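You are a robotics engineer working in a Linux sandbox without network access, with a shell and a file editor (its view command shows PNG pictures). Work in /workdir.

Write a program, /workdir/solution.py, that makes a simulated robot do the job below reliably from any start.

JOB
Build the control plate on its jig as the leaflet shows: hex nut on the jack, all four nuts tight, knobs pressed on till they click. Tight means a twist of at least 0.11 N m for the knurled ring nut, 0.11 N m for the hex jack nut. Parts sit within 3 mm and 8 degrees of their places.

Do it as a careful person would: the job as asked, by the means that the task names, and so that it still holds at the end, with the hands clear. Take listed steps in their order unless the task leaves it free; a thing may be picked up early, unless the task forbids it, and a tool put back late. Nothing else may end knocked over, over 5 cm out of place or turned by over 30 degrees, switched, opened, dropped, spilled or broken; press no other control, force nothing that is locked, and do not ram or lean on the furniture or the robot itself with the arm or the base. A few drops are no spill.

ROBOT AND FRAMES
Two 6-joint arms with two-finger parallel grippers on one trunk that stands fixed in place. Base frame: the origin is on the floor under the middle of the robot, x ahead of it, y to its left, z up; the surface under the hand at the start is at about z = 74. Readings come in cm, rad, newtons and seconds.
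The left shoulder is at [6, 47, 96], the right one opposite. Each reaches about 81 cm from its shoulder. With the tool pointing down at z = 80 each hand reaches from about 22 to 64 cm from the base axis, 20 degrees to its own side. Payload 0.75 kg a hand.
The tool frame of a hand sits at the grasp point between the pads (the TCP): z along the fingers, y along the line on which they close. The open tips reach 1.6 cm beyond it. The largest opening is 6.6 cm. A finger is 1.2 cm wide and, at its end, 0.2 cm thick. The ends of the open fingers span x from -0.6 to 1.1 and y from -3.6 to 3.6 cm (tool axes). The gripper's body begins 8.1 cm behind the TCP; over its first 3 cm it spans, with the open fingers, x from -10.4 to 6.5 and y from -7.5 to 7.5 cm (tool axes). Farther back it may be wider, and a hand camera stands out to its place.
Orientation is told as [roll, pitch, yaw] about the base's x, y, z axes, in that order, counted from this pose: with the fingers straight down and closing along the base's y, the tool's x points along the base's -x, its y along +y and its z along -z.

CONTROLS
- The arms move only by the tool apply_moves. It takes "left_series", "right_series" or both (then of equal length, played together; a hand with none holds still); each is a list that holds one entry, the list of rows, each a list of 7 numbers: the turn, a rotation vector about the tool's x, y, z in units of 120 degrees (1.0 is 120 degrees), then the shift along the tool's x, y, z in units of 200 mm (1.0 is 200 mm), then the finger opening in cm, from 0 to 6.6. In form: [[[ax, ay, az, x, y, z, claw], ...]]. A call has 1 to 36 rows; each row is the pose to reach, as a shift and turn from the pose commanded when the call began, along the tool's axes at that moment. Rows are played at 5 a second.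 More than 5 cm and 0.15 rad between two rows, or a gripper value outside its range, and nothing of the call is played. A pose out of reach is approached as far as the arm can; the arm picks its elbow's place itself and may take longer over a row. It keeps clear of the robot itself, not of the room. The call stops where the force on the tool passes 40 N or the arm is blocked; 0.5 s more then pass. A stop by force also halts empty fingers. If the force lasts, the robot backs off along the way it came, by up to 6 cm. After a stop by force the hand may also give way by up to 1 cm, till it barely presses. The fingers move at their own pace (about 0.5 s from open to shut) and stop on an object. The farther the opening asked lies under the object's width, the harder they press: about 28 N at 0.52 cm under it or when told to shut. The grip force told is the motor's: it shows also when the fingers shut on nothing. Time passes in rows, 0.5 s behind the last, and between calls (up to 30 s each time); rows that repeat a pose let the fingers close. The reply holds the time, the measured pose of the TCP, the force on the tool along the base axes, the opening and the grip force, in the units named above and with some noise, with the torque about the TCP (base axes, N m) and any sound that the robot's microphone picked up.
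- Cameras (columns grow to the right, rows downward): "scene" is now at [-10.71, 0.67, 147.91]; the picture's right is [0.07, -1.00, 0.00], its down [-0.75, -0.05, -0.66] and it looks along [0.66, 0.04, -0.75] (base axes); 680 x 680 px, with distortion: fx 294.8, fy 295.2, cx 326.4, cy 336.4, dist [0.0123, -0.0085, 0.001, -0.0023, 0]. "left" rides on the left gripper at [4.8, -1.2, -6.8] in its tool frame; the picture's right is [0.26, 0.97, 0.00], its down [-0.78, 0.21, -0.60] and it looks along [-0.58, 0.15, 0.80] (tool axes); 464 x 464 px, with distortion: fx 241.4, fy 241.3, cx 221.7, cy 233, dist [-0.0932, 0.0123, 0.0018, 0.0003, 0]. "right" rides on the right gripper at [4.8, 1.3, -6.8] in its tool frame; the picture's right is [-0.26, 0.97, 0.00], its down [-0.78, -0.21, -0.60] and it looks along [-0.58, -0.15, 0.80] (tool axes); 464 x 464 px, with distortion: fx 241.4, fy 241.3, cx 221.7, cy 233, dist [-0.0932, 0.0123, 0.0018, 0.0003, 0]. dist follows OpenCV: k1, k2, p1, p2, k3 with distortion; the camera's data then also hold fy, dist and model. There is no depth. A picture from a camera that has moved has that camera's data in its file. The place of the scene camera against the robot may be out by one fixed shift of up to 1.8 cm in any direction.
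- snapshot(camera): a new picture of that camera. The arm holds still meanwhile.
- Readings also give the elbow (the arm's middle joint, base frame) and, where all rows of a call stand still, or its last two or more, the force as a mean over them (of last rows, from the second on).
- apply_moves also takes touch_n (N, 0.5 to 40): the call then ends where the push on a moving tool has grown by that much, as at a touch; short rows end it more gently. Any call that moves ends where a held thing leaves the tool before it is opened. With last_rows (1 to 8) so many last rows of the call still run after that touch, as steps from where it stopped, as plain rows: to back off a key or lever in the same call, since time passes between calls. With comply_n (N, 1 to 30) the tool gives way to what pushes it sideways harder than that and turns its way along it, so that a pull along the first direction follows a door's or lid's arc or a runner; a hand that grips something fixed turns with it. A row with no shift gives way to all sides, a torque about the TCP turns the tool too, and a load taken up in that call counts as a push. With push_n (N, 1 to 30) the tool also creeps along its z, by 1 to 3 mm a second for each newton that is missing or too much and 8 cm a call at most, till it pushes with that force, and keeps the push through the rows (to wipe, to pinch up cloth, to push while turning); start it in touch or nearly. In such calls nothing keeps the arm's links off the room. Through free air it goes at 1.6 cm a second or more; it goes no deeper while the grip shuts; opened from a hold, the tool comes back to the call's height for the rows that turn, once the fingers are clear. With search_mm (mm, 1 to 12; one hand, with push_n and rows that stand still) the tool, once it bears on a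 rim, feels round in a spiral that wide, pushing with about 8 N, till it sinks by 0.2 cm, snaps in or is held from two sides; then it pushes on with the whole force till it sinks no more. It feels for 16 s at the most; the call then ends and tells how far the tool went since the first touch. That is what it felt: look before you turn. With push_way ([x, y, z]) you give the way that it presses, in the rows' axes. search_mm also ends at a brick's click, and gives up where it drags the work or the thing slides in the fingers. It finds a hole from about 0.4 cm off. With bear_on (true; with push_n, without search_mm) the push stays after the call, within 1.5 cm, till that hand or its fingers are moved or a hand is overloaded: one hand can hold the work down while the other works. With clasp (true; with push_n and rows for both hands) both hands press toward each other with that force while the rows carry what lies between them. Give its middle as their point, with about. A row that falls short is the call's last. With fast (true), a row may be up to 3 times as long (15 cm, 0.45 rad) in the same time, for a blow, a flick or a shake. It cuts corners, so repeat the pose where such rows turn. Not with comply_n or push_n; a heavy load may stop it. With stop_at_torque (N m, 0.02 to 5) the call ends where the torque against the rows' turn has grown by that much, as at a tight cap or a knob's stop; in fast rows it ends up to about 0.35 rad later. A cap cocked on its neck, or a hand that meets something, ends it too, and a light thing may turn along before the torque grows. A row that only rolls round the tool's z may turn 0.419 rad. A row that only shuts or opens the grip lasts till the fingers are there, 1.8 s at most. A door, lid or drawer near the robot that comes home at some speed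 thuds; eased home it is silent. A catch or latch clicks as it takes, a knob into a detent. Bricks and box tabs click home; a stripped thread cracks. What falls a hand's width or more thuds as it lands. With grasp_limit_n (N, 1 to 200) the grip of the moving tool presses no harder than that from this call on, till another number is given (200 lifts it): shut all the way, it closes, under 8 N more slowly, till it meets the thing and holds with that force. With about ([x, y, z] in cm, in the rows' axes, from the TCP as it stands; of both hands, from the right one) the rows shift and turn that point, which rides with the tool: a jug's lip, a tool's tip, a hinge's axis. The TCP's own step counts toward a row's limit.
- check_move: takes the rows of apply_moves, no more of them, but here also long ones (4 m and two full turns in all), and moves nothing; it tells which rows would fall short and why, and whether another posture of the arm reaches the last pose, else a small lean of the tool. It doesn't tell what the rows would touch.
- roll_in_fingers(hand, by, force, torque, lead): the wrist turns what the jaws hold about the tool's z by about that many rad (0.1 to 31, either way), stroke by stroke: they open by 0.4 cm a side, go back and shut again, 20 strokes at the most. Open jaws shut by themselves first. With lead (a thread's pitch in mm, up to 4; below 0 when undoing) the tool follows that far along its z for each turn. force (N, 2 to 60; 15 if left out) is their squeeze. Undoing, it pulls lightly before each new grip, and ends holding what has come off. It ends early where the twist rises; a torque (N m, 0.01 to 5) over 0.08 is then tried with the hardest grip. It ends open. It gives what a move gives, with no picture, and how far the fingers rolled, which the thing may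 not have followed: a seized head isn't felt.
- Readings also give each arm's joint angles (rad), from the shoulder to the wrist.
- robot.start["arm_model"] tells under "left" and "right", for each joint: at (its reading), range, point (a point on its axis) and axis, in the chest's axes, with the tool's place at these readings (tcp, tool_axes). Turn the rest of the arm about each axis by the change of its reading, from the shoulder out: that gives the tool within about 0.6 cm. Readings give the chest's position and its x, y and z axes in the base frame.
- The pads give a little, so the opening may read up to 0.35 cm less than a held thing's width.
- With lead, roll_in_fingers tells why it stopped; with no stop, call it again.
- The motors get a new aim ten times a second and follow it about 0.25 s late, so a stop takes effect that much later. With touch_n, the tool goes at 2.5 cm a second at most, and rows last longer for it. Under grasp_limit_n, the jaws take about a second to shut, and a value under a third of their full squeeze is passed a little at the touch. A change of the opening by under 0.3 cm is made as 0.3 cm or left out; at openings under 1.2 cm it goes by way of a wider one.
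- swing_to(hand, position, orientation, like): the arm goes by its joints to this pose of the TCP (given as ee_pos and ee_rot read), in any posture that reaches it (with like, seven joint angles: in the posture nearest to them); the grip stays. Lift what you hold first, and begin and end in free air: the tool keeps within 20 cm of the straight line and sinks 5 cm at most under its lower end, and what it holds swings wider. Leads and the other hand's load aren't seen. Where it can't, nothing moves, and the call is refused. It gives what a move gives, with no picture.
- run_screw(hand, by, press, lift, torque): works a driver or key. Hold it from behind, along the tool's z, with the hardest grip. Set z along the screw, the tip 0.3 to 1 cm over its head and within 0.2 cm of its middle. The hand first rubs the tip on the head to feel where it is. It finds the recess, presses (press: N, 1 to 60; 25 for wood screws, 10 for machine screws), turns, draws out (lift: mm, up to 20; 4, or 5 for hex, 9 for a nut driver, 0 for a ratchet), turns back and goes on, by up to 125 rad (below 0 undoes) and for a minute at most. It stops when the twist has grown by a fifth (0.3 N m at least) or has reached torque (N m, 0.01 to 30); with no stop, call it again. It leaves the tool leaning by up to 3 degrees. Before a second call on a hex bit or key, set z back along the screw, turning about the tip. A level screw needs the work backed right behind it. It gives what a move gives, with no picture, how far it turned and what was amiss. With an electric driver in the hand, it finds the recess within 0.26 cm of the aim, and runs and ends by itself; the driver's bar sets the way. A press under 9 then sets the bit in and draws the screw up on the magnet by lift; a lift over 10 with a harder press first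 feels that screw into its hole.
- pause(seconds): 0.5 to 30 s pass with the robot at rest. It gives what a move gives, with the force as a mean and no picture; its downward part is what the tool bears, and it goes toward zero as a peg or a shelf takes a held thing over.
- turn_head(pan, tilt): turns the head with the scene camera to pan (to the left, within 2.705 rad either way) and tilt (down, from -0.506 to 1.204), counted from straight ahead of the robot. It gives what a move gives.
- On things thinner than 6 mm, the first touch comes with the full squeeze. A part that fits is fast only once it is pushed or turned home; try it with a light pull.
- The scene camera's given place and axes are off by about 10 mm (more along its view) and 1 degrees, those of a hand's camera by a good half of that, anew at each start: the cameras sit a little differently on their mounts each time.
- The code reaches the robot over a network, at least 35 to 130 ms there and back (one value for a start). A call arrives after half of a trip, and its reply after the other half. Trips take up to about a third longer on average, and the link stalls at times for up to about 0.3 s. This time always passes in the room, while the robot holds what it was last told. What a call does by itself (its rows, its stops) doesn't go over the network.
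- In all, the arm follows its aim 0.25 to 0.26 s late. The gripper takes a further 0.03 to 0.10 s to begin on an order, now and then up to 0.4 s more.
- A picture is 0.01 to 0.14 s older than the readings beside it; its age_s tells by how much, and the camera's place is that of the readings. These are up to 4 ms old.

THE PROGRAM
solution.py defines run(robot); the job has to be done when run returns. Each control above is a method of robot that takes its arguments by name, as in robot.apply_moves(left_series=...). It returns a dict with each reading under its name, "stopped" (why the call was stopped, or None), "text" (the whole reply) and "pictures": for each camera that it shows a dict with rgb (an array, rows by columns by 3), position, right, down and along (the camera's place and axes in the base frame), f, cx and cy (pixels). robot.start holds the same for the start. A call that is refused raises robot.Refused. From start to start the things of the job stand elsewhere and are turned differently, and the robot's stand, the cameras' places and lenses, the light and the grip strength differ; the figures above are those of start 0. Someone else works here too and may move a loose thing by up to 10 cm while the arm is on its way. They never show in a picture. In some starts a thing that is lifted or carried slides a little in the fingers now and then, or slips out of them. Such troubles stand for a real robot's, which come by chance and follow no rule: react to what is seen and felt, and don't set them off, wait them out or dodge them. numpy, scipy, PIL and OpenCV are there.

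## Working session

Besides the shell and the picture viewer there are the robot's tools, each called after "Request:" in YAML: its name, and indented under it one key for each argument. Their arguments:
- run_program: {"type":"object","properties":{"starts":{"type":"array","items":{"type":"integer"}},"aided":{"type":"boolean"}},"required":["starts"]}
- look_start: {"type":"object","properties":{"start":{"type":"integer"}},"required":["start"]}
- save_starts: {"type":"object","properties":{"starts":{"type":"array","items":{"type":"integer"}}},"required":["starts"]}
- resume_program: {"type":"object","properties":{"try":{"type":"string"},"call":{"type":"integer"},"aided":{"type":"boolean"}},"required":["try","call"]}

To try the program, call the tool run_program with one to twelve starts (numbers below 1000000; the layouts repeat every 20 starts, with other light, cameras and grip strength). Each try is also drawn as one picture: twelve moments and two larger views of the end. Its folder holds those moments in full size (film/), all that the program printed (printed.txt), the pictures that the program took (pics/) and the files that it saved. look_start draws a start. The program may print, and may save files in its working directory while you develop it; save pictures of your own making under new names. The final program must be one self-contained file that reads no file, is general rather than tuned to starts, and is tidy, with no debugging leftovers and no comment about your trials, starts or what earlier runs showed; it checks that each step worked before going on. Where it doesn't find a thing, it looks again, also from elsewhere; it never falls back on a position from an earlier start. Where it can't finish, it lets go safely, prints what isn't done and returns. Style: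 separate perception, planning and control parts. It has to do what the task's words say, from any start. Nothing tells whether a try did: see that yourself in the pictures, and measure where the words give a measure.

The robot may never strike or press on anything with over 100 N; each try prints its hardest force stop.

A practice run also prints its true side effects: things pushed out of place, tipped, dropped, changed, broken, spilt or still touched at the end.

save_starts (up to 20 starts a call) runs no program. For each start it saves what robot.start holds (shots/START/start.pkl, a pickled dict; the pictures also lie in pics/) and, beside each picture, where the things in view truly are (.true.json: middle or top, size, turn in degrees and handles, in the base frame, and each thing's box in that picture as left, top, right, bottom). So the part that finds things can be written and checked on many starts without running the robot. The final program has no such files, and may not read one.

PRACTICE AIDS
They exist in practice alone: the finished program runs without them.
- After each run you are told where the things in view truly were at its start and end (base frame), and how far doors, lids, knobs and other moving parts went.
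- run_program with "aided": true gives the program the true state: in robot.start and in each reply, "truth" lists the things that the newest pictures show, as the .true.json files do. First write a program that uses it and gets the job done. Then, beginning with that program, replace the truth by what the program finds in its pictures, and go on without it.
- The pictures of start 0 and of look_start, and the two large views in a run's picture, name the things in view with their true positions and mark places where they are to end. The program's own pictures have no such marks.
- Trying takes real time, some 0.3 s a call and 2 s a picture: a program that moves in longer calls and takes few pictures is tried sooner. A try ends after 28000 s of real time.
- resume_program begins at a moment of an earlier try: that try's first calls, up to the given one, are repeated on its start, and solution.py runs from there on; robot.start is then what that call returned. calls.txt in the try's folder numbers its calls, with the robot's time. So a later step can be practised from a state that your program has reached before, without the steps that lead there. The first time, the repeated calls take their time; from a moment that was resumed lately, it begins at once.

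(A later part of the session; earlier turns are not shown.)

Request:
run_program:
  starts: [254,255,256,257,258,259,260,261,262,263,264,265]

```text
start 254: the program ran to its end; ended at 1580 s after 1145 calls; force stops 0; side effects: none; picture: runs/062_start254/film.png
truly, at the start (base frame, cm): control pot middle [32.0, -5.5, 75.6], turned -46.0 degrees; control pot middle [56.5, 30.3, 75.6], turned -57.0 degrees; control pot middle [29.7, 6.2, 75.6], turned -56.0 degrees; jack socket middle [43.9, 21.9, 75.5], turned -105.0 degrees; bare control plate middle [52.0, 0.0, 75.8], turned -90.0 degrees; brass washer middle [37.4, -15.9, 75.7], turned 90.0 degrees; brass washer middle [41.7, -17.8, 74.6], turned 88.0 degrees; brass washer middle [46.2, -17.8, 74.6], turned 83.0 degrees; brass washer middle [50.9, -17.4, 74.6], turned 87.0 degrees; knurled ring nut middle [37.4, -21.5, 75.8], turned 90.0 degrees; knurled ring nut middle [41.8, -21.5, 75.8], turned 90.0 degrees; knurled ring nut middle [46.2, -21.5, 75.8], turned 90.0 degrees; hex jack nut middle [50.6, -21.5, 75.8], turned 90.0 degrees; cream dome knob middle [57.0, 15.5, 74.9], turned 176.0 degrees; cream dome knob middle [35.3, 16.9, 74.9], turned -46.0 degrees; cream dome knob middle [42.7, 27.4, 74.9], turned -59.0 degrees
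truly, at the end (base frame, cm): control pot middle [39.3, -2.1, 77.4], turned -92.0 degrees; control pot middle [39.3, 2.1, 77.4], turned -92.0 degrees; control pot middle [39.3, 6.3, 77.4], turned -92.0 degrees; jack socket middle [40.0, -6.3, 76.3], turned -91.0 degrees; bare control plate middle [40.0, 0.0, 77.1], turned -90.0 degrees; brass washer middle [40.0, 2.1, 77.3], turned 71.0 degrees; brass washer middle [39.9, -2.1, 77.3], turned 76.0 degrees; brass washer middle [40.0, -6.3, 77.3], turned 169.0 degrees; knurled ring nut middle [40.0, -2.1, 77.6], turned 81.0 degrees; hex jack nut middle [40.0, -6.3, 77.6], turned -86.0 degrees; cream dome knob middle [40.0, -2.1, 78.9], turned 148.0 degrees; cream dome knob middle [40.0, 6.3, 78.9], turned -49.0 degrees; cream dome knob middle [40.0, 2.1, 78.9], turned -59.0 degrees; red pickup middle [28.5, 37.5, 75.0], turned -87.0 degrees; yellow lead middle [33.5, -37.5, 74.2]; blue pickup middle [36.5, 37.5, 75.0], turned -94.0 degrees
Going on after a mishap: the arm was stopped.
The control plate is built.

start 255: the program ran to its end; ended at 1439 s after 1035 calls; force stops 0; side effects: none; picture: runs/062_start255/film.png
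truly, at the start (base frame, cm): control pot middle [32.2, 4.2, 75.6], turned -60.0 degrees; control pot middle [28.6, -13.4, 75.6], turned -144.0 degrees; control pot middle [34.3, -6.5, 75.6], turned 109.0 degrees; jack socket middle [34.2, 20.1, 75.5], turned 22.0 degrees; bare control plate middle [52.0, -10.0, 75.8], turned -90.0 degrees; brass washer middle [37.4, -25.9, 75.7], turned 90.0 degrees; brass washer middle [41.8, -25.9, 75.7], turned 90.0 degrees; brass washer middle [46.2, -25.9, 75.7], turned 90.0 degrees; brass washer middle [50.6, -25.9, 75.7], turned 90.0 degrees; knurled ring nut middle [37.4, -31.5, 75.8], turned 90.0 degrees; knurled ring nut middle [41.8, -31.5, 75.8], turned 90.0 degrees; knurled ring nut middle [46.2, -31.5, 75.8], turned 90.0 degrees; hex jack nut middle [50.6, -31.5, 75.8], turned 90.0 degrees; cream dome knob middle [31.4, -0.3, 74.9], turned -91.0 degrees; cream dome knob middle [39.6, 9.7, 74.9], turned -68.0 degrees; cream dome knob middle [25.0, 5.8, 74.9], turned -26.0 degrees
truly, at the end (base frame, cm): control pot middle [39.3, -7.9, 77.4], turned -91.0 degrees; control pot middle [39.3, -3.7, 77.4], turned -90.0 degrees; control pot middle [39.4, -12.1, 77.4], turned -92.0 degrees; jack socket middle [40.0, -16.3, 76.3], turned -92.0 degrees; bare control plate middle [40.0, -10.1, 77.1], turned -90.0 degrees; brass washer middle [40.0, -3.7, 77.3], turned 75.0 degrees; cream dome knob middle [40.0, -3.7, 78.9], turned -88.0 degrees; cream dome knob middle [40.0, -12.1, 78.9], turned -61.0 degrees; cream dome knob middle [40.0, -7.9, 78.9], turned -30.0 degrees; red pickup middle [28.5, 27.5, 75.0], turned -87.0 degrees; white box left front ear middle [28.9, 44.6, 74.1], turned to -0.0 degrees (shut 90.0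, open 0.0); blue pickup middle [36.5, 27.5, 75.0], turned -94.0 degrees; yellow lead middle [33.5, -47.5, 74.2]; white box inner wall middle [40.0, 39.3, 74.1], turned to 0.0 degrees (shut 90.0, open 0.0); white box wall top middle [40.0, 42.0, 74.1], turned to -0.0 degrees (shut 90.0, open 0.0); white box front wall middle [40.0, 44.8, 74.1], turned to -0.0 degrees (shut 90.0, open 0.0)
truly, parts that move: white box left front ear turns from 90 (shut) to 0 (open) degrees: -0 at the start, -0 to -0 on the way, -0 at the end; white box inner wall turns from 90 (shut) to 0 (open) degrees: 0 at the start, 0 to 0 on the way, 0 at the end; white box wall top turns from 90 (shut) to 0 (open) degrees: -0 at the start, -0 to -0 on the way, -0 at the end; white box front wall turns from 90 (shut) to 0 (open) degrees: -0 at the start, -0 to -0 on the way, -0 at the end
The control plate is built.

start 256: the program ran to its end; ended at 1605 s after 1176 calls; force stops 0; side effects: none; picture: runs/062_start256/film.png
truly, at the start (base frame, cm): control pot middle [26.1, 22.3, 75.6], turned -94.0 degrees; control pot middle [43.9, 34.8, 75.6], turned -139.0 degrees; control pot middle [45.1, 8.6, 75.6], turned -148.0 degrees; jack socket middle [56.7, 13.8, 75.5], turned -21.0 degrees; bare control plate middle [52.0, 10.0, 75.8], turned -90.0 degrees; brass washer middle [37.1, -7.5, 74.6], turned 94.0 degrees; brass washer middle [41.3, -7.4, 74.6], turned 92.0 degrees; brass washer middle [46.9, -7.4, 74.6], turned 96.0 degrees; brass washer middle [50.8, -7.5, 74.6], turned 79.0 degrees; knurled ring nut middle [37.4, -11.5, 75.8], turned 90.0 degrees; knurled ring nut middle [41.8, -11.5, 75.8], turned 90.0 degrees; knurled ring nut middle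 [46.2, -11.5, 75.8], turned 90.0 degrees; hex jack nut middle [50.6, -11.5, 75.8], turned 90.0 degrees; cream dome knob middle [34.9, 37.1, 74.9], turned -14.0 degrees; cream dome knob middle [33.8, 24.5, 74.9], turned 76.0 degrees; cream dome knob middle [41.3, 25.5, 74.9], turned 44.0 degrees
truly, at the end (base frame, cm): control pot middle [39.3, 16.3, 77.4], turned -91.0 degrees; control pot middle [39.3, 7.9, 77.4], turned -92.0 degrees; control pot middle [39.3, 12.1, 77.4], turned -91.0 degrees; jack socket middle [40.0, 3.7, 76.3], turned -90.0 degrees; bare control plate middle [39.9, 10.0, 77.1], turned -90.0 degrees; brass washer middle [39.9, 16.3, 77.3], turned 81.0 degrees; brass washer middle [39.9, 12.1, 77.3], turned 64.0 degrees; brass washer middle [40.0, 3.7, 77.3], turned 38.0 degrees; knurled ring nut middle [40.0, 16.3, 77.6], turned 70.0 degrees; hex jack nut middle [40.0, 3.7, 77.6], turned -74.0 degrees; cream dome knob middle [40.0, 16.3, 78.9], turned -11.0 degrees; cream dome knob middle [40.0, 12.1, 78.9], turned 73.0 degrees; cream dome knob middle [40.0, 7.9, 78.9], turned 45.0 degrees; blue lead middle [33.5, -39.0, 74.2]; red pickup middle [28.5, 47.5, 75.0], turned -87.0 degrees; yellow lead middle [33.5, -27.5, 74.2]
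Going on after a mishap: the arm was stopped.
Going on after a mishap: the arm was stopped.
Going on after a mishap: the arm was stopped.
Going on after a mishap: the fingers missed the washer.
The control plate is built.

start 257: the program ran to its end; ended at 1585 s after 1147 calls; force stops 0; side effects: none; picture: runs/062_start257/film.png
truly, at the start (base frame, cm): control pot middle [33.7, 2.0, 75.6], turned -141.0 degrees; control pot middle [41.4, 21.7, 75.6], turned -124.0 degrees; control pot middle [31.1, 14.1, 75.6], turned -123.0 degrees; jack socket middle [36.5, 26.1, 75.5], turned -166.0 degrees; bare control plate middle [57.0, 5.0, 75.8], turned -90.0 degrees; brass washer middle [42.4, -10.9, 75.7], turned 90.0 degrees; brass washer middle [46.8, -10.9, 75.7], turned 90.0 degrees; brass washer middle [51.4, -12.6, 74.6], turned 88.0 degrees; knurled ring nut middle [42.4, -16.5, 75.8], turned 90.0 degrees; knurled ring nut middle [46.8, -16.5, 75.8], turned 90.0 degrees; knurled ring nut middle [51.2, -16.5, 75.8], turned 90.0 degrees; hex jack nut middle [55.6, -16.5, 75.8], turned 90.0 degrees; cream dome knob middle [34.0, 20.2, 74.9], turned -149.0 degrees; cream dome knob middle [43.4, 26.5, 74.9], turned 97.0 degrees; cream dome knob middle [53.3, 29.5, 74.9], turned -11.0 degrees; red pickup middle [33.5, 42.5, 75.0], turned -87.0 degrees
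truly, at the end (base frame, cm): control pot middle [44.3, 7.1, 77.4], turned -92.0 degrees; control pot middle [44.3, 2.9, 77.4], turned -92.0 degrees; control pot middle [44.4, 11.3, 77.4], turned -91.0 degrees; jack socket middle [45.0, -1.3, 76.3], turned 89.0 degrees; bare control plate middle [45.0, 5.0, 77.1], turned -90.0 degrees; brass washer middle [44.9, 2.9, 77.3], turned 61.0 degrees; brass washer middle [45.1, 11.3, 77.3], turned 74.0 degrees; brass washer middle [45.0, -1.3, 77.3], turned 31.0 degrees; brass washer middle [45.0, 7.1, 77.3], turned -174.0 degrees; knurled ring nut middle [45.0, 11.3, 77.6], turned 82.0 degrees; hex jack nut middle [45.0, -1.3, 77.6], turned -72.0 degrees; cream dome knob middle [45.0, 2.9, 78.9], turned -148.0 degrees; cream dome knob middle [45.0, 7.1, 78.9], turned 100.0 degrees; cream dome knob middle [45.0, 11.3, 78.9], turned -15.0 degrees; red pickup middle [33.5, 42.5, 75.0], turned -87.0 degrees; yellow lead middle [38.5, -32.5, 74.2]
The control plate is built.

start 258: the program ran to its end; ended at 2406 s after 1390 calls; force stops 1, the hardest at 41 N; side effects: none; picture: runs/062_start258/film.png
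truly, at the start (base frame, cm): control pot middle [30.8, -2.8, 75.6], turned -137.0 degrees; control pot middle [40.4, 17.2, 75.6], turned 124.0 degrees; control pot middle [38.4, -14.0, 75.6], turned -174.0 degrees; jack socket middle [51.0, 7.5, 75.5], turned -96.0 degrees; bare control plate middle [57.0, -5.0, 75.8], turned -90.0 degrees; brass washer middle [43.2, -22.3, 74.6], turned 100.0 degrees; brass washer middle [46.8, -20.9, 75.7], turned 90.0 degrees; brass washer middle [51.1, -21.0, 75.7], turned 91.0 degrees; brass washer middle [56.1, -22.3, 74.6], turned 88.0 degrees; knurled ring nut middle [42.4, -26.5, 75.8], turned 90.0 degrees; knurled ring nut middle [46.8, -26.5, 75.8], turned 90.0 degrees; knurled ring nut middle [51.2, -26.5, 75.8], turned 90.0 degrees; hex jack nut middle [55.6, -26.5, 75.8], turned 90.0 degrees; cream dome knob middle [53.7, 14.3, 74.9], turned -83.0 degrees; cream dome knob middle [44.7, 11.5, 74.9], turned 137.0 degrees; cream dome knob middle [34.6, 15.3, 74.9], turned -42.0 degrees
truly, at the end (base frame, cm): control pot middle [44.3, 1.3, 77.4], turned -91.0 degrees; control pot middle [44.3, -7.1, 77.4], turned -90.0 degrees; control pot middle [44.3, -2.9, 77.4], turned -92.0 degrees; jack socket middle [45.0, -11.3, 76.3], turned -90.0 degrees; bare control plate middle [44.9, -5.0, 77.1], turned -90.0 degrees; brass washer middle [44.9, -7.1, 77.3], turned 101.0 degrees; brass washer middle [44.9, -2.9, 77.3], turned -49.0 degrees; brass washer middle [44.9, -11.3, 77.3], turned 64.0 degrees; knurled ring nut middle [45.0, -2.9, 77.6], turned 72.0 degrees; knurled ring nut middle [46.8, -26.5, 75.8], turned 90.0 degrees; knurled ring nut middle [51.2, -26.5, 75.8], turned 90.0 degrees; hex jack nut middle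 [55.6, -26.5, 75.8], turned 90.0 degrees; cream dome knob middle [53.7, 14.3, 74.9], turned -83.0 degrees; cream dome knob middle [44.7, 11.5, 74.9], turned 137.0 degrees; cream dome knob middle [34.6, 15.3, 74.9], turned -42.0 degrees; red pickup middle [33.5, 32.5, 75.0], turned -87.0 degrees
truly, parts that move: white box left front ear turns from 90 (shut) to 0 (open) degrees: -0 at the start, -0 to -0 on the way, -0 at the end; white box inner wall turns from 90 (shut) to 0 (open) degrees: 0 at the start, 0 to 0 on the way, 0 at the end; white box wall top turns from 90 (shut) to 0 (open) degrees: -0 at the start, -0 to -0 on the way, -0 at the end; white box front wall turns from 90 (shut) to 0 (open) degrees: -0 at the start, -0 to -0 on the way, -0 at the end; white box right front ear turns from 90 (shut) to 0 (open) degrees: -0 at the start, -0 to -0 on the way, -0 at the end
Going on after a mishap: the fingers missed the washer.
Going on after a mishap: no washer is to be found.
Going on after a mishap: no washer is to be found.
Going on after a mishap: no washer is to be found.
Stopped: the washer keeps going wrong.
Not done: the washer on post 1 is not in place.
Not done: the ring nut on post 3 is not in place.
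Not done: the hex nut on post 4 is not in place.
Not done: the ring nut on post 1 is not in place.
Not done: the knob on post 1 is not in place.
Not done: the knob on post 2 is not in place.
Not done: the knob on post 3 is not in place.

start 259: the program ran to its end; ended at 2093 s after 1483 calls; force stops 0; side effects: none; picture: runs/062_start259/film.png
truly, at the start (base frame, cm): control pot middle [51.9, 21.1, 75.6], turned 178.0 degrees; control pot middle [30.3, -2.8, 75.6], turned -129.0 degrees; control pot middle [38.1, 18.7, 75.6], turned 25.0 degrees; jack socket middle [43.5, 13.3, 75.5], turned 163.0 degrees; bare control plate middle [57.0, -5.0, 75.8], turned -90.0 degrees; brass washer middle [42.6, -22.6, 74.6], turned 75.0 degrees; brass washer middle [46.8, -20.9, 75.7], turned 90.0 degrees; brass washer middle [51.2, -20.9, 75.7], turned 90.0 degrees; brass washer middle [55.3, -22.6, 74.6], turned 103.0 degrees; knurled ring nut middle [42.4, -26.5, 75.8], turned 90.0 degrees; knurled ring nut middle [46.8, -26.5, 75.8], turned 90.0 degrees; knurled ring nut middle [51.2, -26.5, 75.8], turned 90.0 degrees; hex jack nut middle [55.6, -26.5, 75.8], turned 90.0 degrees; cream dome knob middle [50.0, 12.8, 74.9], turned 111.0 degrees; cream dome knob middle [28.9, 7.8, 74.9], turned -40.0 degrees; cream dome knob middle [52.3, -9.9, 74.9], turned -17.0 degrees
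truly, at the end (base frame, cm): control pot middle [44.3, 1.3, 77.4], turned -93.0 degrees; control pot middle [44.3, -2.9, 77.4], turned -91.0 degrees; bare control plate middle [45.0, -5.0, 77.1], turned -90.0 degrees; brass washer middle [45.1, 1.3, 77.3], turned 77.0 degrees; brass washer middle [45.0, -2.9, 77.3], turned -36.0 degrees; knurled ring nut middle [45.0, 1.3, 77.6], turned 71.0 degrees; knurled ring nut middle [45.0, -7.1, 77.6], turned 73.0 degrees; knurled ring nut middle [45.0, -2.9, 77.6], turned 79.0 degrees; hex jack nut middle [45.0, -11.3, 77.6], turned -74.0 degrees; cream dome knob middle [45.0, -2.9, 78.9], turned 95.0 degrees; cream dome knob middle [45.0, 1.3, 78.9], turned -34.0 degrees; cream dome knob middle [45.0, -7.1, 78.9], turned -4.0 degrees; red pickup middle [33.5, 32.5, 75.0], turned -87.0 degrees; yellow lead middle [38.5, -42.5, 74.2]; blue pickup middle [41.5, 32.5, 75.0], turned -94.0 degrees; white box left front ear middle [33.9, 49.6, 74.1], turned to -0.0 degrees (shut 90.0, open 0.0)
truly, parts that move: white box left front ear turns from 90 (shut) to 0 (open) degrees: -0 at the start, -0 to -0 on the way, -0 at the end; white box inner wall turns from 90 (shut) to 0 (open) degrees: 0 at the start, 0 to 0 on the way, 0 at the end
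Going on after a mishap: the arm was stopped.
Going on after a mishap: the arm was stopped.
Going on after a mishap: the arm was stopped.
Going on after a mishap: the arm was stopped.
Going on after a mishap: the arm was stopped.
Going on after a mishap: the arm was stopped.
Going on after a mishap: the arm was stopped.
Going on after a mishap: the washer is no longer where it was.
Going on after a mishap: the arm was stopped.
Going on after a mishap: the knob is no longer where it was.
The control plate is built.

start 260: the program ran to its end; ended at 1429 s after 1058 calls; force stops 0; side effects: none; picture: runs/062_start260/film.png
truly, at the start (base frame, cm): control pot middle [29.2, 15.0, 75.6], turned -15.0 degrees; control pot middle [29.8, -6.3, 75.6], turned 106.0 degrees; control pot middle [49.1, 36.2, 75.6], turned 136.0 degrees; jack socket middle [51.9, 22.1, 75.5], turned 4.0 degrees; bare control plate middle [52.0, 10.0, 75.8], turned -90.0 degrees; brass washer middle [37.3, -6.0, 75.7], turned 95.0 degrees; brass washer middle [41.8, -5.9, 75.7], turned 90.0 degrees; brass washer middle [47.1, -7.5, 74.6], turned 99.0 degrees; brass washer middle [50.6, -5.9, 75.7], turned 90.0 degrees; knurled ring nut middle [37.4, -11.5, 75.8], turned 90.0 degrees; knurled ring nut middle [41.8, -11.5, 75.8], turned 90.0 degrees; knurled ring nut middle [46.2, -11.5, 75.8], turned 90.0 degrees; hex jack nut middle [50.6, -11.5, 75.8], turned 90.0 degrees; cream dome knob middle [27.9, 20.5, 74.9], turned 30.0 degrees; cream dome knob middle [34.7, 24.0, 74.9], turned 161.0 degrees; cream dome knob middle [30.3, 5.9, 74.9], turned 86.0 degrees
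truly, at the end (base frame, cm): control pot middle [39.3, 7.9, 77.4], turned -92.0 degrees; control pot middle [39.3, 12.1, 77.4], turned -91.0 degrees; control pot middle [39.3, 16.3, 77.4], turned -91.0 degrees; jack socket middle [40.0, 3.7, 76.3], turned -92.0 degrees; bare control plate middle [40.0, 10.0, 77.1], turned -90.0 degrees; brass washer middle [39.9, 16.3, 77.3], turned 82.0 degrees; brass washer middle [40.0, 3.7, 77.3], turned 52.0 degrees; brass washer middle [40.0, 7.9, 77.3], turned 88.0 degrees; knurled ring nut middle [40.0, 16.3, 77.6], turned 52.0 degrees; hex jack nut middle [40.0, 3.7, 77.6], turned -63.0 degrees; cream dome knob middle [40.0, 7.9, 78.9], turned 34.0 degrees; cream dome knob middle [40.0, 16.3, 78.9], turned 165.0 degrees; cream dome knob middle [40.0, 12.1, 78.9], turned 82.0 degrees; red pickup middle [28.5, 47.5, 75.0], turned -87.0 degrees; blue lead middle [33.5, -39.0, 74.2]; yellow lead middle [33.5, -27.5, 74.2]
The control plate is built.

start 261: the program ran to its end; ended at 1526 s after 1146 calls; force stops 0; side effects: none; picture: runs/062_start261/film.png
truly, at the start (base frame, cm): control pot middle [36.6, -0.8, 75.6], turned -94.0 degrees; control pot middle [34.7, -15.1, 75.6], turned 178.0 degrees; control pot middle [55.3, 8.6, 75.6], turned 27.0 degrees; jack socket middle [34.1, 14.3, 75.5], turned 154.0 degrees; bare control plate middle [57.0, -5.0, 75.8], turned -90.0 degrees; brass washer middle [43.1, -22.4, 74.6], turned 85.0 degrees; brass washer middle [46.8, -20.9, 75.7], turned 90.0 degrees; brass washer middle [51.2, -20.9, 75.7], turned 90.0 degrees; brass washer middle [56.0, -22.7, 74.6], turned 86.0 degrees; knurled ring nut middle [42.4, -26.5, 75.8], turned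 90.0 degrees; knurled ring nut middle [46.8, -26.5, 75.8], turned 90.0 degrees; knurled ring nut middle [51.2, -26.5, 75.8], turned 90.0 degrees; hex jack nut middle [55.6, -26.5, 75.8], turned 90.0 degrees; cream dome knob middle [34.2, 21.0, 74.9], turned -122.0 degrees; cream dome knob middle [62.2, -13.6, 74.9], turned -113.0 degrees; cream dome knob middle [49.6, 13.0, 74.9], turned 116.0 degrees
truly, at the end (base frame, cm): control pot middle [44.4, 1.3, 77.4], turned -91.0 degrees; control pot middle [44.4, -2.9, 77.4], turned -91.0 degrees; bare control plate middle [45.0, -5.1, 77.1], turned -90.0 degrees; brass washer middle [45.0, 1.3, 77.3], turned 34.0 degrees; brass washer middle [44.9, -2.9, 77.3], turned 103.0 degrees; brass washer middle [45.0, -7.1, 77.3], turned 65.0 degrees; knurled ring nut middle [45.0, 1.3, 77.6], turned 100.0 degrees; knurled ring nut middle [45.0, -7.1, 77.6], turned 77.0 degrees; knurled ring nut middle [45.0, -2.9, 77.6], turned 77.0 degrees; hex jack nut middle [45.0, -11.3, 77.6], turned -87.0 degrees; cream dome knob middle [45.0, 1.3, 78.9], turned -118.0 degrees; cream dome knob middle [45.0, -7.1, 78.9], turned -144.0 degrees; cream dome knob middle [45.0, -2.9, 78.9], turned 116.0 degrees; red pickup middle [33.5, 32.5, 75.0], turned -87.0 degrees; yellow lead middle [38.5, -42.5, 74.2]; blue pickup middle [41.5, 32.5, 75.0], turned -94.0 degrees
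The control plate is built.

start 262: the program ran to its end; ended at 2139 s after 1520 calls; force stops 0; side effects: none; picture: runs/062_start262/film.png
truly, at the start (base frame, cm): control pot middle [49.0, 22.1, 75.6], turned 107.0 degrees; control pot middle [39.0, 5.6, 75.6], turned -137.0 degrees; control pot middle [48.6, 15.2, 75.6], turned 93.0 degrees; jack socket middle [42.3, 20.8, 75.5], turned -101.0 degrees; bare control plate middle [62.0, -5.0, 75.8], turned -90.0 degrees; brass washer middle [47.8, -22.1, 75.1], turned 89.0 degrees; brass washer middle [52.2, -22.0, 75.2], turned 95.0 degrees; brass washer middle [56.3, -22.6, 74.6], turned 78.0 degrees; brass washer middle [59.9, -22.6, 74.6], turned 85.0 degrees; knurled ring nut middle [47.4, -26.5, 75.8], turned 90.0 degrees; knurled ring nut middle [51.8, -26.5, 75.8], turned 90.0 degrees; knurled ring nut middle [56.2, -26.5, 75.8], turned 90.0 degrees; hex jack nut middle [60.6, -26.5, 75.8], turned 90.0 degrees; cream dome knob middle [35.1, 12.0, 74.9], turned -56.0 degrees; cream dome knob middle [60.6, 7.8, 74.9], turned -137.0 degrees; cream dome knob middle [58.7, 17.0, 74.9], turned 167.0 degrees
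truly, at the end (base frame, cm): control pot middle [49.3, 1.3, 77.4], turned -90.0 degrees; control pot middle [49.4, -2.9, 77.4], turned -90.0 degrees; bare control plate middle [50.0, -5.0, 77.1], turned -90.0 degrees; brass washer middle [49.9, 1.3, 77.3], turned -139.0 degrees; brass washer middle [50.0, -2.9, 77.3], turned 65.0 degrees; knurled ring nut middle [50.0, -2.9, 77.6], turned 91.0 degrees; knurled ring nut middle [50.0, 1.3, 77.6], turned 73.0 degrees; hex jack nut middle [50.0, -11.3, 77.6], turned -91.0 degrees; cream dome knob middle [50.0, 1.3, 78.9], turned -43.0 degrees; cream dome knob middle [50.0, -7.1, 78.9], turned -136.0 degrees; cream dome knob middle [50.0, -2.9, 78.9], turned 145.0 degrees; red pickup middle [38.5, 32.5, 75.0], turned -87.0 degrees; yellow lead middle [43.5, -42.5, 74.2]; white box left front ear middle [38.9, 49.6, 74.1], turned to -0.0 degrees (shut 90.0, open 0.0); blue pickup middle [46.5, 32.5, 75.0], turned -94.0 degrees; blue lead middle [43.5, -54.0, 74.2]
truly, parts that move: white box left front ear turns from 90 (shut) to 0 (open) degrees: -0 at the start, -0 to -0 on the way, -0 at the end
The control plate is built.

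start 263: the program ran to its end; ended at 1658 s after 1163 calls; force stops 0; side effects: none; picture: runs/062_start263/film.png
truly, at the start (base frame, cm): control pot middle [58.0, 23.3, 75.6], turned 89.0 degrees; control pot middle [56.3, 12.9, 75.6], turned -98.0 degrees; control pot middle [45.8, 26.8, 75.6], turned 8.0 degrees; jack socket middle [52.1, -7.0, 75.5], turned 33.0 degrees; bare control plate middle [57.0, 0.0, 75.8], turned -90.0 degrees; brass washer middle [42.4, -15.9, 75.7], turned 90.0 degrees; brass washer middle [47.0, -17.8, 74.6], turned 93.0 degrees; brass washer middle [51.5, -18.1, 74.6], turned 96.0 degrees; knurled ring nut middle [42.4, -21.5, 75.8], turned 90.0 degrees; knurled ring nut middle [46.8, -21.5, 75.8], turned 90.0 degrees; knurled ring nut middle [51.2, -21.5, 75.8], turned 90.0 degrees; hex jack nut middle [55.6, -21.5, 75.8], turned 90.0 degrees; cream dome knob middle [59.6, 31.2, 74.9], turned -120.0 degrees; cream dome knob middle [37.0, 13.0, 74.9], turned -109.0 degrees; cream dome knob middle [51.8, 1.5, 74.9], turned -2.0 degrees; yellow lead middle [38.5, -37.5, 74.2]
truly, at the end (base frame, cm): control pot middle [44.3, 6.3, 77.4], turned -90.0 degrees; control pot middle [44.4, 2.1, 77.4], turned -91.0 degrees; control pot middle [44.3, -2.1, 77.4], turned -89.0 degrees; bare control plate middle [45.0, 0.0, 77.1], turned -90.0 degrees; brass washer middle [45.0, -2.1, 77.3], turned 83.0 degrees; brass washer middle [45.0, 2.1, 77.3], turned 93.0 degrees; knurled ring nut middle [45.0, -2.1, 77.6], turned 78.0 degrees; hex jack nut middle [45.0, -6.3, 77.6], turned -83.0 degrees; cream dome knob middle [45.0, 2.1, 78.9], turned -127.0 degrees; cream dome knob middle [45.0, 6.3,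 78.9], turned -111.0 degrees; cream dome knob middle [45.0, -2.1, 78.9], turned 3.0 degrees; red pickup middle [33.5, 37.5, 75.0], turned -87.0 degrees; yellow lead middle [38.5, -37.5, 74.2]; blue pickup middle [41.5, 37.5, 75.0], turned -94.0 degrees; blue lead middle [38.5, -49.0, 74.2]; white box left front ear middle [33.9, 54.6, 74.1], turned to -0.0 degrees (shut 90.0, open 0.0)
truly, parts that move: white box left front ear turns from 90 (shut) to 0 (open) degrees: -0 at the start, -0 to -0 on the way, -0 at the end
Going on after a mishap: the arm was stopped.
Going on after a mishap: the arm was stopped.
The control plate is built.

start 264: the program ran to its end; ended at 1851 s after 1395 calls; force stops 0; side effects: none; picture: runs/062_start264/film.png
truly, at the start (base frame, cm): control pot middle [37.5, -11.0, 75.6], turned 40.0 degrees; control pot middle [64.1, 12.8, 75.6], turned -87.0 degrees; control pot middle [50.7, 7.7, 75.6], turned -147.0 degrees; jack socket middle [45.9, 6.2, 75.5], turned 2.0 degrees; bare control plate middle [62.0, -10.0, 75.8], turned -90.0 degrees; brass washer middle [47.4, -25.9, 75.7], turned 90.0 degrees; brass washer middle [51.8, -25.9, 75.7], turned 90.0 degrees; brass washer middle [56.2, -25.9, 75.7], turned 90.0 degrees; brass washer middle [60.6, -25.9, 75.7], turned 90.0 degrees; knurled ring nut middle [47.4, -31.5, 75.8], turned 90.0 degrees; knurled ring nut middle [51.8, -31.5, 75.8], turned 90.0 degrees; knurled ring nut middle [56.2, -31.5, 75.8], turned 90.0 degrees; hex jack nut middle [60.6, -31.5, 75.8], turned 90.0 degrees; cream dome knob middle [55.6, 10.5, 74.9], turned 35.0 degrees; cream dome knob middle [52.6, 20.4, 74.9], turned -172.0 degrees; cream dome knob middle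 [63.5, 8.9, 74.9], turned -92.0 degrees
truly, at the end (base frame, cm): control pot middle [49.3, -12.1, 77.4], turned -92.0 degrees; bare control plate middle [50.0, -10.0, 77.1], turned -90.0 degrees; hex jack nut middle [50.0, -16.3, 77.6], turned -61.0 degrees; cream dome knob middle [50.0, -3.7, 78.9], turned 24.0 degrees; cream dome knob middle [50.0, -7.9, 78.9], turned -174.0 degrees; cream dome knob middle [50.0, -12.1, 78.9], turned -136.0 degrees; red pickup middle [38.5, 27.5, 75.0], turned -87.0 degrees; white box left front ear middle [38.9, 44.6, 74.1], turned to -0.0 degrees (shut 90.0, open 0.0); yellow lead middle [43.5, -47.5, 74.2]; blue pickup middle [46.5, 27.5, 75.0], turned -94.0 degrees; white box left side middle [38.9, 54.8, 74.1], turned to 0.0 degrees (shut 90.0, open 0.0); white box inner wall middle [50.0, 39.3, 74.1], turned to 0.0 degrees (shut 90.0, open 0.0); white box wall top middle [50.0, 42.0, 74.1], turned to -0.0 degrees (shut 90.0, open 0.0); white box front wall middle [50.0, 44.8, 74.1], turned to -0.0 degrees (shut 90.0, open 0.0); blue lead middle [43.5, -59.0, 74.2]; pick tin middle [55.0, 28.5, 74.9], turned -90.0 degrees
truly, parts that move: white box inner wall turns from 90 (shut) to 0 (open) degrees: 0 at the start, 0 to 0 on the way, 0 at the end; white box wall top turns from 90 (shut) to 0 (open) degrees: -0 at the start, -0 to -0 on the way, -0 at the end; white box left front ear turns from 90 (shut) to 0 (open) degrees: -0 at the start, -0 to -0 on the way, -0 at the end; white box left side turns from 90 (shut) to 0 (open) degrees: 0 at the start, 0 to 0 on the way, 0 at the end; white box front wall turns from 90 (shut) to 0 (open) degrees: -0 at the start, -0 to -0 on the way, -0 at the end; white box right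 front ear turns from 90 (shut) to 0 (open) degrees: -0 at the start, -0 to -0 on the way, -0 at the end
The control plate is built.

start 265: the program ran to its end; ended at 1509 s after 1095 calls; force stops 0; side effects: none; picture: runs/062_start265/film.png
truly, at the start (base frame, cm): control pot middle [43.0, 10.6, 75.6], turned -76.0 degrees; control pot middle [45.6, -11.7, 75.6], turned 96.0 degrees; control pot middle [48.0, 3.9, 75.6], turned -167.0 degrees; jack socket middle [46.8, -16.7, 75.5], turned 35.0 degrees; bare control plate middle [52.0, -10.0, 75.8], turned -90.0 degrees; brass washer middle [37.4, -25.9, 75.7], turned 90.0 degrees; brass washer middle [41.8, -25.9, 75.7], turned 90.0 degrees; brass washer middle [46.2, -25.9, 75.7], turned 90.0 degrees; brass washer middle [50.6, -25.9, 75.7], turned 90.0 degrees; knurled ring nut middle [37.4, -31.5, 75.8], turned 90.0 degrees; knurled ring nut middle [41.8, -31.5, 75.8], turned 90.0 degrees; knurled ring nut middle [46.2, -31.5, 75.8], turned 90.0 degrees; hex jack nut middle [50.6, -31.5, 75.8], turned 90.0 degrees; cream dome knob middle [44.4, 18.9, 74.9], turned 32.0 degrees; cream dome knob middle [32.0, -7.0, 74.9], turned 24.0 degrees; cream dome knob middle [47.2, -5.8, 74.9], turned -28.0 degrees
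truly, at the end (base frame, cm): control pot middle [39.3, -7.9, 77.4], turned -91.0 degrees; control pot middle [39.3, -3.7, 77.4], turned -91.0 degrees; control pot middle [39.3, -12.1, 77.4], turned -91.0 degrees; bare control plate middle [40.0, -10.1, 77.1], turned -90.0 degrees; brass washer middle [40.0, -3.7, 77.3], turned 86.0 degrees; brass washer middle [39.9, -12.1, 77.3], turned 71.0 degrees; brass washer middle [40.0, -7.9, 77.3], turned 108.0 degrees; knurled ring nut middle [40.0, -3.7, 77.6], turned 78.0 degrees; knurled ring nut middle [40.0, -7.9, 77.6], turned 75.0 degrees; knurled ring nut middle [40.0, -12.1, 77.6], turned 77.0 degrees; hex jack nut middle [40.0, -16.3, 77.6], turned -112.0 degrees; cream dome knob middle [40.0, -12.1, 78.9], turned 30.0 degrees; cream dome knob middle [40.0, -3.7, 78.9], turned 29.0 degrees; cream dome knob middle [40.0, -7.9, 78.9], turned -29.0 degrees; red pickup middle [28.5, 27.5, 75.0], turned -87.0 degrees; white box left front ear middle [28.9, 44.6, 74.1], turned to -0.0 degrees (shut 90.0, open 0.0)
truly, parts that move: white box left front ear turns from 90 (shut) to 0 (open) degrees: -0 at the start, -0 to -0 on the way, -0 at the end
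The control plate is built.
```

```bash
cd /workdir && cmp solution.py old/final062.py && ls runs/062_start258 && head -c 1500 runs/062_start258/calls.txt && wc -l runs/062_start258/calls.txt && grep -n -i -E "stop|thud|click|force" runs/062_start258/calls.txt | cut -c1-220 | head -60
```

```text
calls.txt
film
film.png
pics
printed.txt
solution.py
1 2.0 s swing_to
2 3.7 s swing_to
3 8.4 s apply_moves
4 9.2 s apply_moves
5 9.3 s snapshot
6 10.7 s apply_moves
7 10.8 s snapshot
8 11.9 s apply_moves
9 12.1 s snapshot
10 16.6 s apply_moves
11 16.8 s snapshot
12 19.3 s apply_moves
13 19.5 s snapshot
14 23.0 s apply_moves
15 23.1 s snapshot
16 26.5 s apply_moves
17 26.6 s snapshot
18 29.1 s apply_moves
19 29.3 s snapshot
20 31.8 s apply_moves
21 31.9 s snapshot
22 34.4 s apply_moves
23 34.6 s snapshot
24 38.9 s apply_moves
25 39.0 s snapshot
26 42.8 s apply_moves
27 43.0 s snapshot
28 46.8 s apply_moves
29 47.0 s snapshot
30 51.3 s apply_moves
31 51.4 s snapshot
32 56.0 s apply_moves
33 56.9 s swing_to
34 60.8 s apply_moves
35 61.6 s apply_moves
36 61.7 s snapshot
37 63.9 s apply_moves
38 64.0 s snapshot
39 65.8 s apply_moves
40 65.9 s snapshot
41 70.6 s apply_moves
42 70.8 s snapshot
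43 73.3 s apply_moves
44 73.5 s snapshot
45 77.0 s apply_moves
46 77.3 s snapshot
47 80.8 s apply_moves
48 81.0 s snapshot
49 83.7 s apply_moves
50 83.8 s snapshot
51 86.4 s apply_moves
52 86.5 s snapshot
53 89.5 s apply_moves
54 89.6 s snapshot
55 93.8 s apply_moves
56 94.0 s snapshot
57 98.2 s apply_moves
58 98.3 s snapshot
59 100.9 s apply_moves
60 101.0 s snapshot
61 105.4 s apply_moves
62 106.3 s swing_to
63 110.2 s apply_moves
64 110.3 s snapshot
65 113.0 s apply_moves
66 113.1 s snapshot
67 114.7 s apply_moves
68 115.9 s apply_moves
69 117.2 s apply_moves
70 118.4 s apply_moves
71 119.4 s apply_moves
72 119.5 s snapshot
73 121.4 s apply_m1390 runs/062_start258/calls.txt
```

View /workdir/runs/062_start258/film.png

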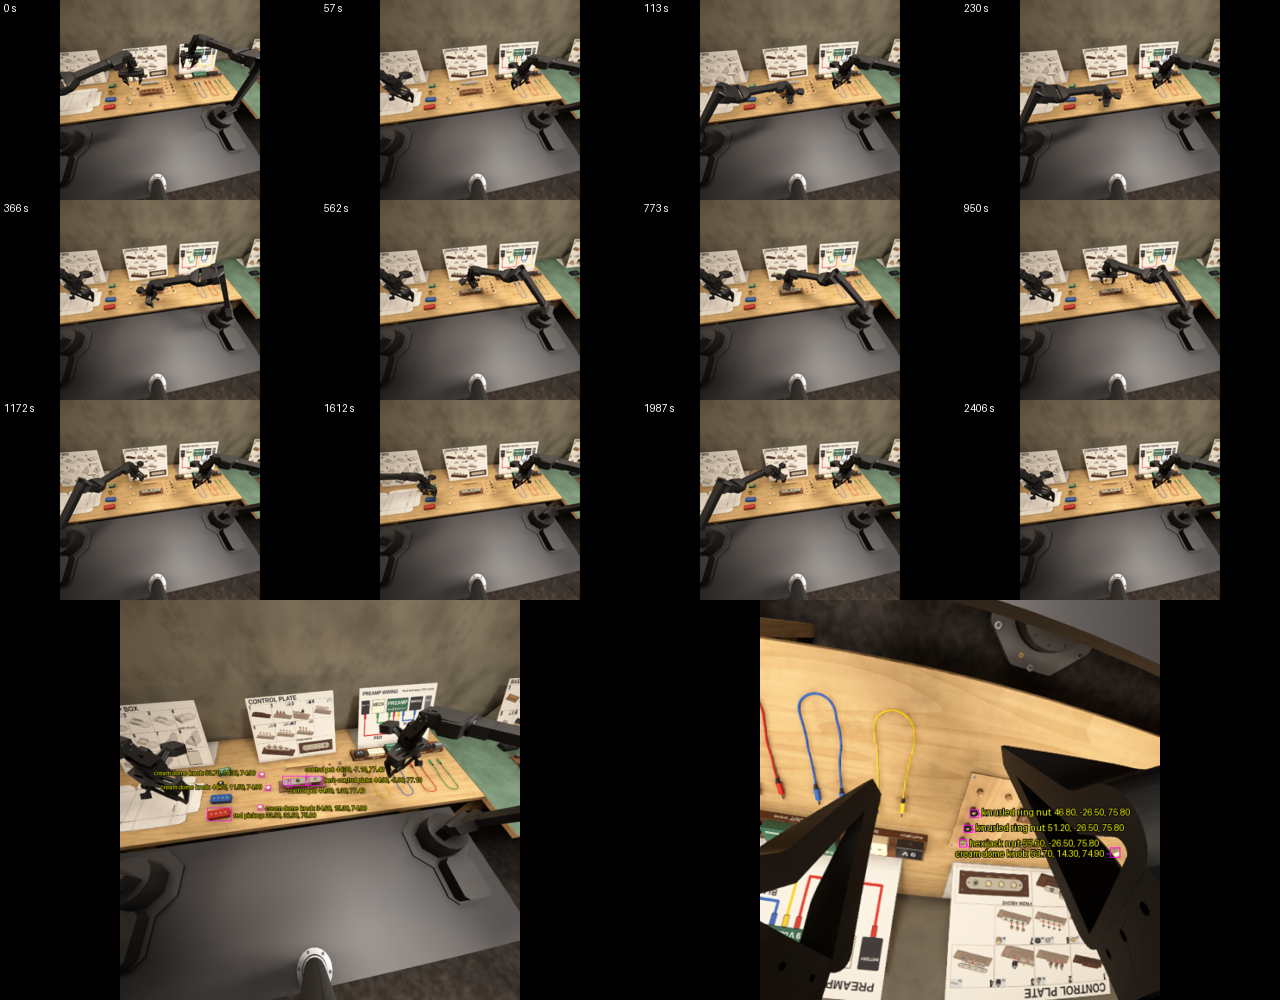

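```bash
cd /workdir && cat dev/mont.py; ls runs/062_start258/film; awk '$2>520 && $2<1010 && $4=="snapshot"{printf "%s:%s ",$1,$2}' runs/062_start258/calls.txt; echo; awk '$4!="snapshot" && $4!="apply_moves"' runs/062_start258/calls.txt | head -60 | tr '\n' ';'
```

```text
import sys, cv2, numpy as np
def mont(ims, cols):
    h=max(i.shape[0] for i in ims); w=max(i.shape[1] for i in ims)
    rows=(len(ims)+cols-1)//cols
    o=np.zeros((rows*h,cols*w,3),np.uint8)
    for k,i in enumerate(ims):
        o[k//cols*h:k//cols*h+i.shape[0],k%cols*w:k%cols*w+i.shape[1]]=i
    return o
if __name__=='__main__':
    out=sys.argv[1]; cols=int(sys.argv[2]); sc=float(sys.argv[3])
    ims=[]
    for f in sys.argv[4:]:
        i=cv2.imread(f); i=cv2.resize(i,None,fx=sc,fy=sc,interpolation=cv2.INTER_CUBIC if sc>1 else cv2.INTER_AREA)
        cv2.putText(i,f.split('/')[-1][:-4],(4,14),0,0.5,(0,255,255),1)
        ims.append(i)
    cv2.imwrite(out,mont(ims,cols))
00_0s.png
01_57s.png
02_113s.png
03_230s.png
04_366s.png
05_562s.png
06_773s.png
07_950s.png
08_1172s.png
09_1612s.png
10_1987s.png
11_2406s.png
343:520.9 345:524.6 360:542.1 362:545.5 371:554.9 374:560.3 387:575.1 389:579.3 391:582.7 398:589.7 401:594.9 412:606.8 414:610.2 416:613.0 423:620.2 426:626.1 439:642.7 442:647.1 462:676.8 492:720.3 516:757.6 542:796.4 554:811.0 564:822.5 571:834.2 573:837.6 575:840.4 577:843.5 580:848.2 584:856.8 586:859.7 590:867.9 592:870.9 594:873.7 596:876.9 600:885.1 602:888.2 604:890.9 606:893.9 609:898.6 611:902.0 613:905.0 616:909.9 618:916.0 620:919.0 623:923.9 625:929.9 627:933.1 630:938.0 632:944.4 634:947.4 637:952.1 641:961.7 643:964.8 646:969.8 650:981.7 652:984.7 655:989.5 657:993.0 659:996.1 662:1001.1 664:1007.0 
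1 2.0 s swing_to;2 3.7 s swing_to;33 56.9 s swing_to;62 106.3 s swing_to;96 152.5 s swing_to;127 196.7 s swing_to;153 237.7 s swing_to;185 285.5 s swing_to;206 315.7 s swing_to;210 324.9 s swing_to;227 362.4 s swing_to;358 539.4 s swing_to;566 824.7 s swing_to;569 830.3 s swing_to;582 853.5 s swing_to;588 864.7 s swing_to;598 881.7 s swing_to;639 957.4 s swing_to;648 978.3 s swing_to;692 1062.9 s swing_to;785 1237.4 s swing_to;836 1334.4 s swing_to;849 1355.3 s swing_to;855 1366.2 s swing_to;865 1383.1 s swing_to;906 1459.7 s swing_to;915 1480.6 s swing_to;959 1568.0 s swing_to;1052 1751.9 s swing_to;1103 1854.3 s swing_to;1116 1875.5 s swing_to;1122 1886.3 s swing_to;1132 1903.6 s swing_to;1173 1982.9 s swing_to;1182 2004.1 s swing_to;1233 2102.6 s swing_to;1326 2285.4 s swing_to;1377 2385.1 s swing_to;1390 2405.9 s swing_to;
```

```bash
cd /workdir && P=runs/062_start258/pics; python3 dev/mont.py v/m.png 4 0.75 $(for n in 416 423 426 439 442 462 492 516 542 554 564 571; do ls $P/$(printf %03d $n)_*.png; done); sed -n 436,575p runs/062_start258/calls.txt | awk '{printf "%s:%s%s ",$1,$2,substr($4,1,2)}'
```

```text
436:639.9ap 437:640.9ap 438:642.5ap 439:642.7sn 440:645.6ap 441:647.0ap 442:647.1sn 443:648.6ap 444:650.0ap 445:651.1ap 446:652.3ap 447:654.5ap 448:656.6ap 449:657.6ap 450:658.6ap 451:660.9ap 452:662.9ap 453:664.0ap 454:666.0ap 455:667.2ap 456:668.2ap 457:669.5ap 458:672.3ap 459:674.6ap 460:675.6ap 461:676.6ap 462:676.8sn 463:679.0ap 464:681.0ap 465:682.2ap 466:684.0ap 467:685.0ap 468:686.3ap 469:688.3ap 470:689.3ap 471:690.4ap 472:691.6ap 473:692.8ap 474:694.1ap 475:695.3ap 476:696.5ap 477:697.8ap 478:699.0ap 479:701.0ap 480:703.1ap 481:704.1ap 482:705.1ap 483:707.2ap 484:709.2ap 485:710.3ap 486:711.5ap 487:712.7ap 488:715.6ap 489:718.1ap 490:719.1ap 491:720.2ap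 492:720.3sn 493:722.4ap 494:724.5ap 495:725.5ap 496:727.3ap 497:728.7ap 498:729.8ap 499:731.0ap 500:733.8ap 501:736.4ap 502:737.4ap 503:738.4ap 504:740.6ap 505:742.6ap 506:743.6ap 507:745.5ap 508:746.7ap 509:747.8ap 510:748.8ap 511:750.0ap 512:752.9ap 513:754.9ap 514:756.0ap 515:757.5ap 516:757.6sn 517:759.9ap 518:761.9ap 519:762.9ap 520:764.4ap 521:765.6ap 522:767.4ap 523:768.7ap 524:769.9ap 525:771.1ap 526:773.2ap 527:776.0ap 528:777.0ap 529:778.1ap 530:780.1ap 531:782.1ap 532:783.2ap 533:785.0ap 534:786.2ap 535:787.3ap 536:788.3ap 537:789.4ap 538:790.6ap 539:793.4ap 540:795.0ap 541:796.3ap 542:796.4sn 543:798.6ap 544:800.1ap 545:801.9ap 546:803.1ap 547:804.2ap 548:805.2ap 549:806.5ap 550:807.5ap 551:808.5ap 552:809.8ap 553:810.8ap 554:811.0sn 555:812.1ap 556:813.9ap 557:815.2ap 558:816.4ap 559:817.5ap 560:818.5ap 561:819.7ap 562:820.7ap 563:822.4ap 564:822.5sn 565:823.9ap 566:824.7sw 567:827.8ap 568:829.4ap 569:830.3sw 570:834.1ap 571:834.2sn 572:837.4ap 573:837.6sn 574:840.3ap 575:840.4sn ls: cannot access 'runs/062_start258/pics/416_*.png': No such file or directory
ls: cannot access 'runs/062_start258/pics/423_*.png': No such file or directory
ls: cannot access 'runs/062_start258/pics/426_*.png': No such file or directory
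ls: cannot access 'runs/062_start258/pics/439_*.png': No such file or directory
ls: cannot access 'runs/062_start258/pics/462_*.png': No such file or directory
ls: cannot access 'runs/062_start258/pics/492_*.png': No such file or directory
ls: cannot access 'runs/062_start258/pics/516_*.png': No such file or directory
ls: cannot access 'runs/062_start258/pics/542_*.png': No such file or directory
ls: cannot access 'runs/062_start258/pics/554_*.png': No such file or directory
ls: cannot access 'runs/062_start258/pics/564_*.png': No such file or directory
ls: cannot access 'runs/062_start258/pics/571_*.png': No such file or directory
```

View /workdir/v/m.png

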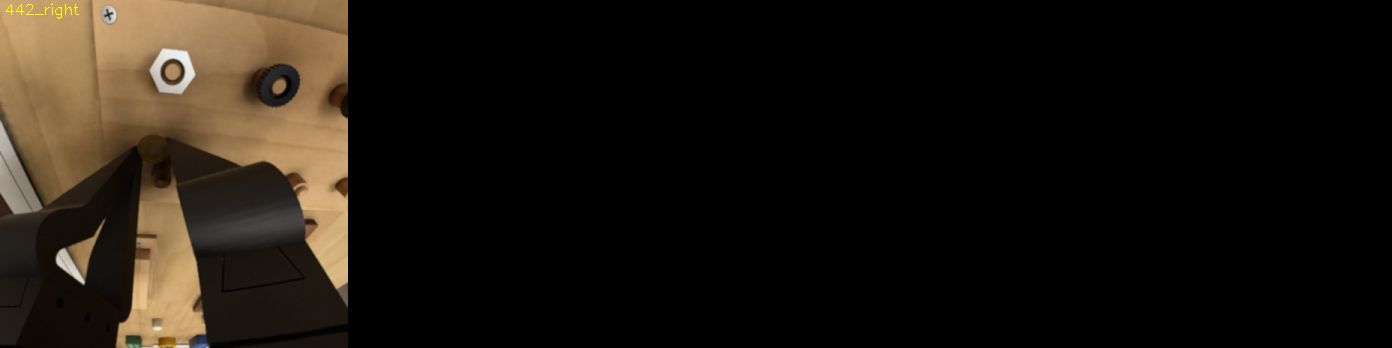

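```bash
cd /workdir && ls runs/062_start258/pics/*.png | sed 's/.*\///;s/.png//' | sort -n | tr '\n' ' ' | cut -c1-3000; echo; ls runs/062_start258/pics/*.png | wc -l; grep -c snapshot runs/062_start258/calls.txt; awk '$4=="snapshot"{printf "%s ",$1}' runs/062_start258/calls.txt | cut -c1-900
```

```text
000_left 000_right 000_scene 006_left 008_left 010_left 013_left 015_left 018_left 020_left 023_left 025_left 028_left 030_left 033_left 035_left 038_left 044_right 047_right 049_right 052_right 054_right 057_right 059_right 062_right 064_right 067_right 069_right 072_right 074_right 079_left 082_left 089_left 092_left 114_left 119_right 121_right 128_right 132_right 150_right 154_left 157_left 162_left 166_left 179_left 183_right 186_right 193_right 197_right 214_right 218_left 221_left 228_left 231_left 237_left 241_right 246_left 248_left 251_left 254_left 256_left 258_left 260_left 265_right 267_right 272_right 275_right 288_right 290_right 292_right 295_right 297_right 302_right 305_right 323_right 325_right 327_right 334_right 337_right 349_right 352_right 354_right 365_right 368_right 383_right 385_right 387_right 403_right 405_right 414_right 417_right 431_right 433_right 435_right 442_right 446_right 457_right 459_right 461_right 468_right 472_right 485_right 488_right 509_right 540_right 565_right 592_right 604_right 615_right 622_left 624_left 626_left 628_left 631_left 635_right 638_right 642_left 644_left 646_left 648_left 652_right 654_right 656_right 658_right 661_right 663_right 666_right 669_right 671_right 673_right 676_right 678_right 680_right 683_right 685_right 687_right 691_right 695_left 697_left 700_left 704_right 706_right 709_right 711_right 713_right 717_right 719_right 721_right 724_right 726_right 728_right 731_right 733_right 735_right 738_right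 740_right 742_right 746_right 750_left 752_left 755_left 757_left 759_left 762_left 764_left 766_left 769_left 771_left 773_left 777_left 779_left 781_left 784_left 786_left 788_left 791_left 793_left 795_left 798_left 800_left 802_left 805_left 808_left 810_left 813_left 815_left 817_left 820_left 822_left 824_left 827_left 829_left 831_left 834_left 836_left 838_left 841_left 846_right 848_right 851_right 853_right 855_right 858_right 860_right 862_right 865_right 867_right 869_right 872_right 874_right 876_right 879_right 882_right 884_right 887_right 889_right 891_right 894_right 898_left 900_left 905_left 907_left 911_right 913_right 917_left 919_left 922_left 924_left 928_right 930_right 932_right 934_right 937_right 939_right 941_right 944_right 946_right 948_right 951_right 953_right 955_right 958_right 960_right 963_right 966_right 970_left 972_left 975_left 979_right 981_right 984_right 986_right 988_right 991_right 993_right 995_right 998_right 1000_right 1002_right 1006_right 1008_right 1010_right 1013_right 1015_right 1017_right 1020_right 1024_left 1026_left 1029_left 1031_left 1033_left 1036_left 1038_left 1040_left 1043_left 1046_left 1048_left 1051_left 1053_left 1055_left 1058_left 1060_left 1062_left 1065_left 1067_left 1069_left 1072_left 1074_left 1076_left 1079_left 1081_left 1083_left 1086_left 1088_left 1091_left 1094_left 1096_left 1098_left 1101_left 1103_left 1105_left 1108_left 1110_left 1112_left 1115_left 1119_right 1121_right 1124_right 1126_ri

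441
438
5 7 9 11 13 15 17 19 21 23 25 27 29 31 36 38 40 42 44 46 48 50 52 54 56 58 60 64 66 72 75 94 98 100 106 109 125 129 131 136 139 151 155 157 164 167 183 187 189 196 199 204 208 212 214 217 219 221 223 225 229 231 236 239 251 253 255 257 259 264 267 284 286 288 294 297 309 311 313 324 327 341 343 345 360 362 371 374 387 389 391 398 401 412 414 416 423 426 439 442 462 492 516 542 554 564 571 573 575 577 580 584 586 590 592 594 596 600 602 604 606 609 611 613 616 618 620 623 625 627 630 632 634 637 641 643 646 650 652 655 657 659 662 664 666 669 671 673 676 678 680 683 685 687 690 694 696 699 701 703 706 708 710 713 715 717 720 722 724 727 729 731 734 736 738 741 743 745 748 750 752 755 757 759 762 764 766 769 771 773 776 778 780 783 787 789 792 794 796 799 801 803 806 808 810 813 815 817 820 822 824 827 829 831 834 838 840 845 847 851 853 857 859 861 863 867 869 871 873 876 878 880 883 885 
```

```bash
cd /workdir && P=runs/062_start258/pics; python3 dev/mont.py v/m.png 5 0.6 $(for n in 414 417 431 433 435 442 446 457 459 461 468 472 485 488 509 540 565 592 604 615; do ls $P/$(printf %03d $n)_*.png; done)
```

```text
(no output)
```

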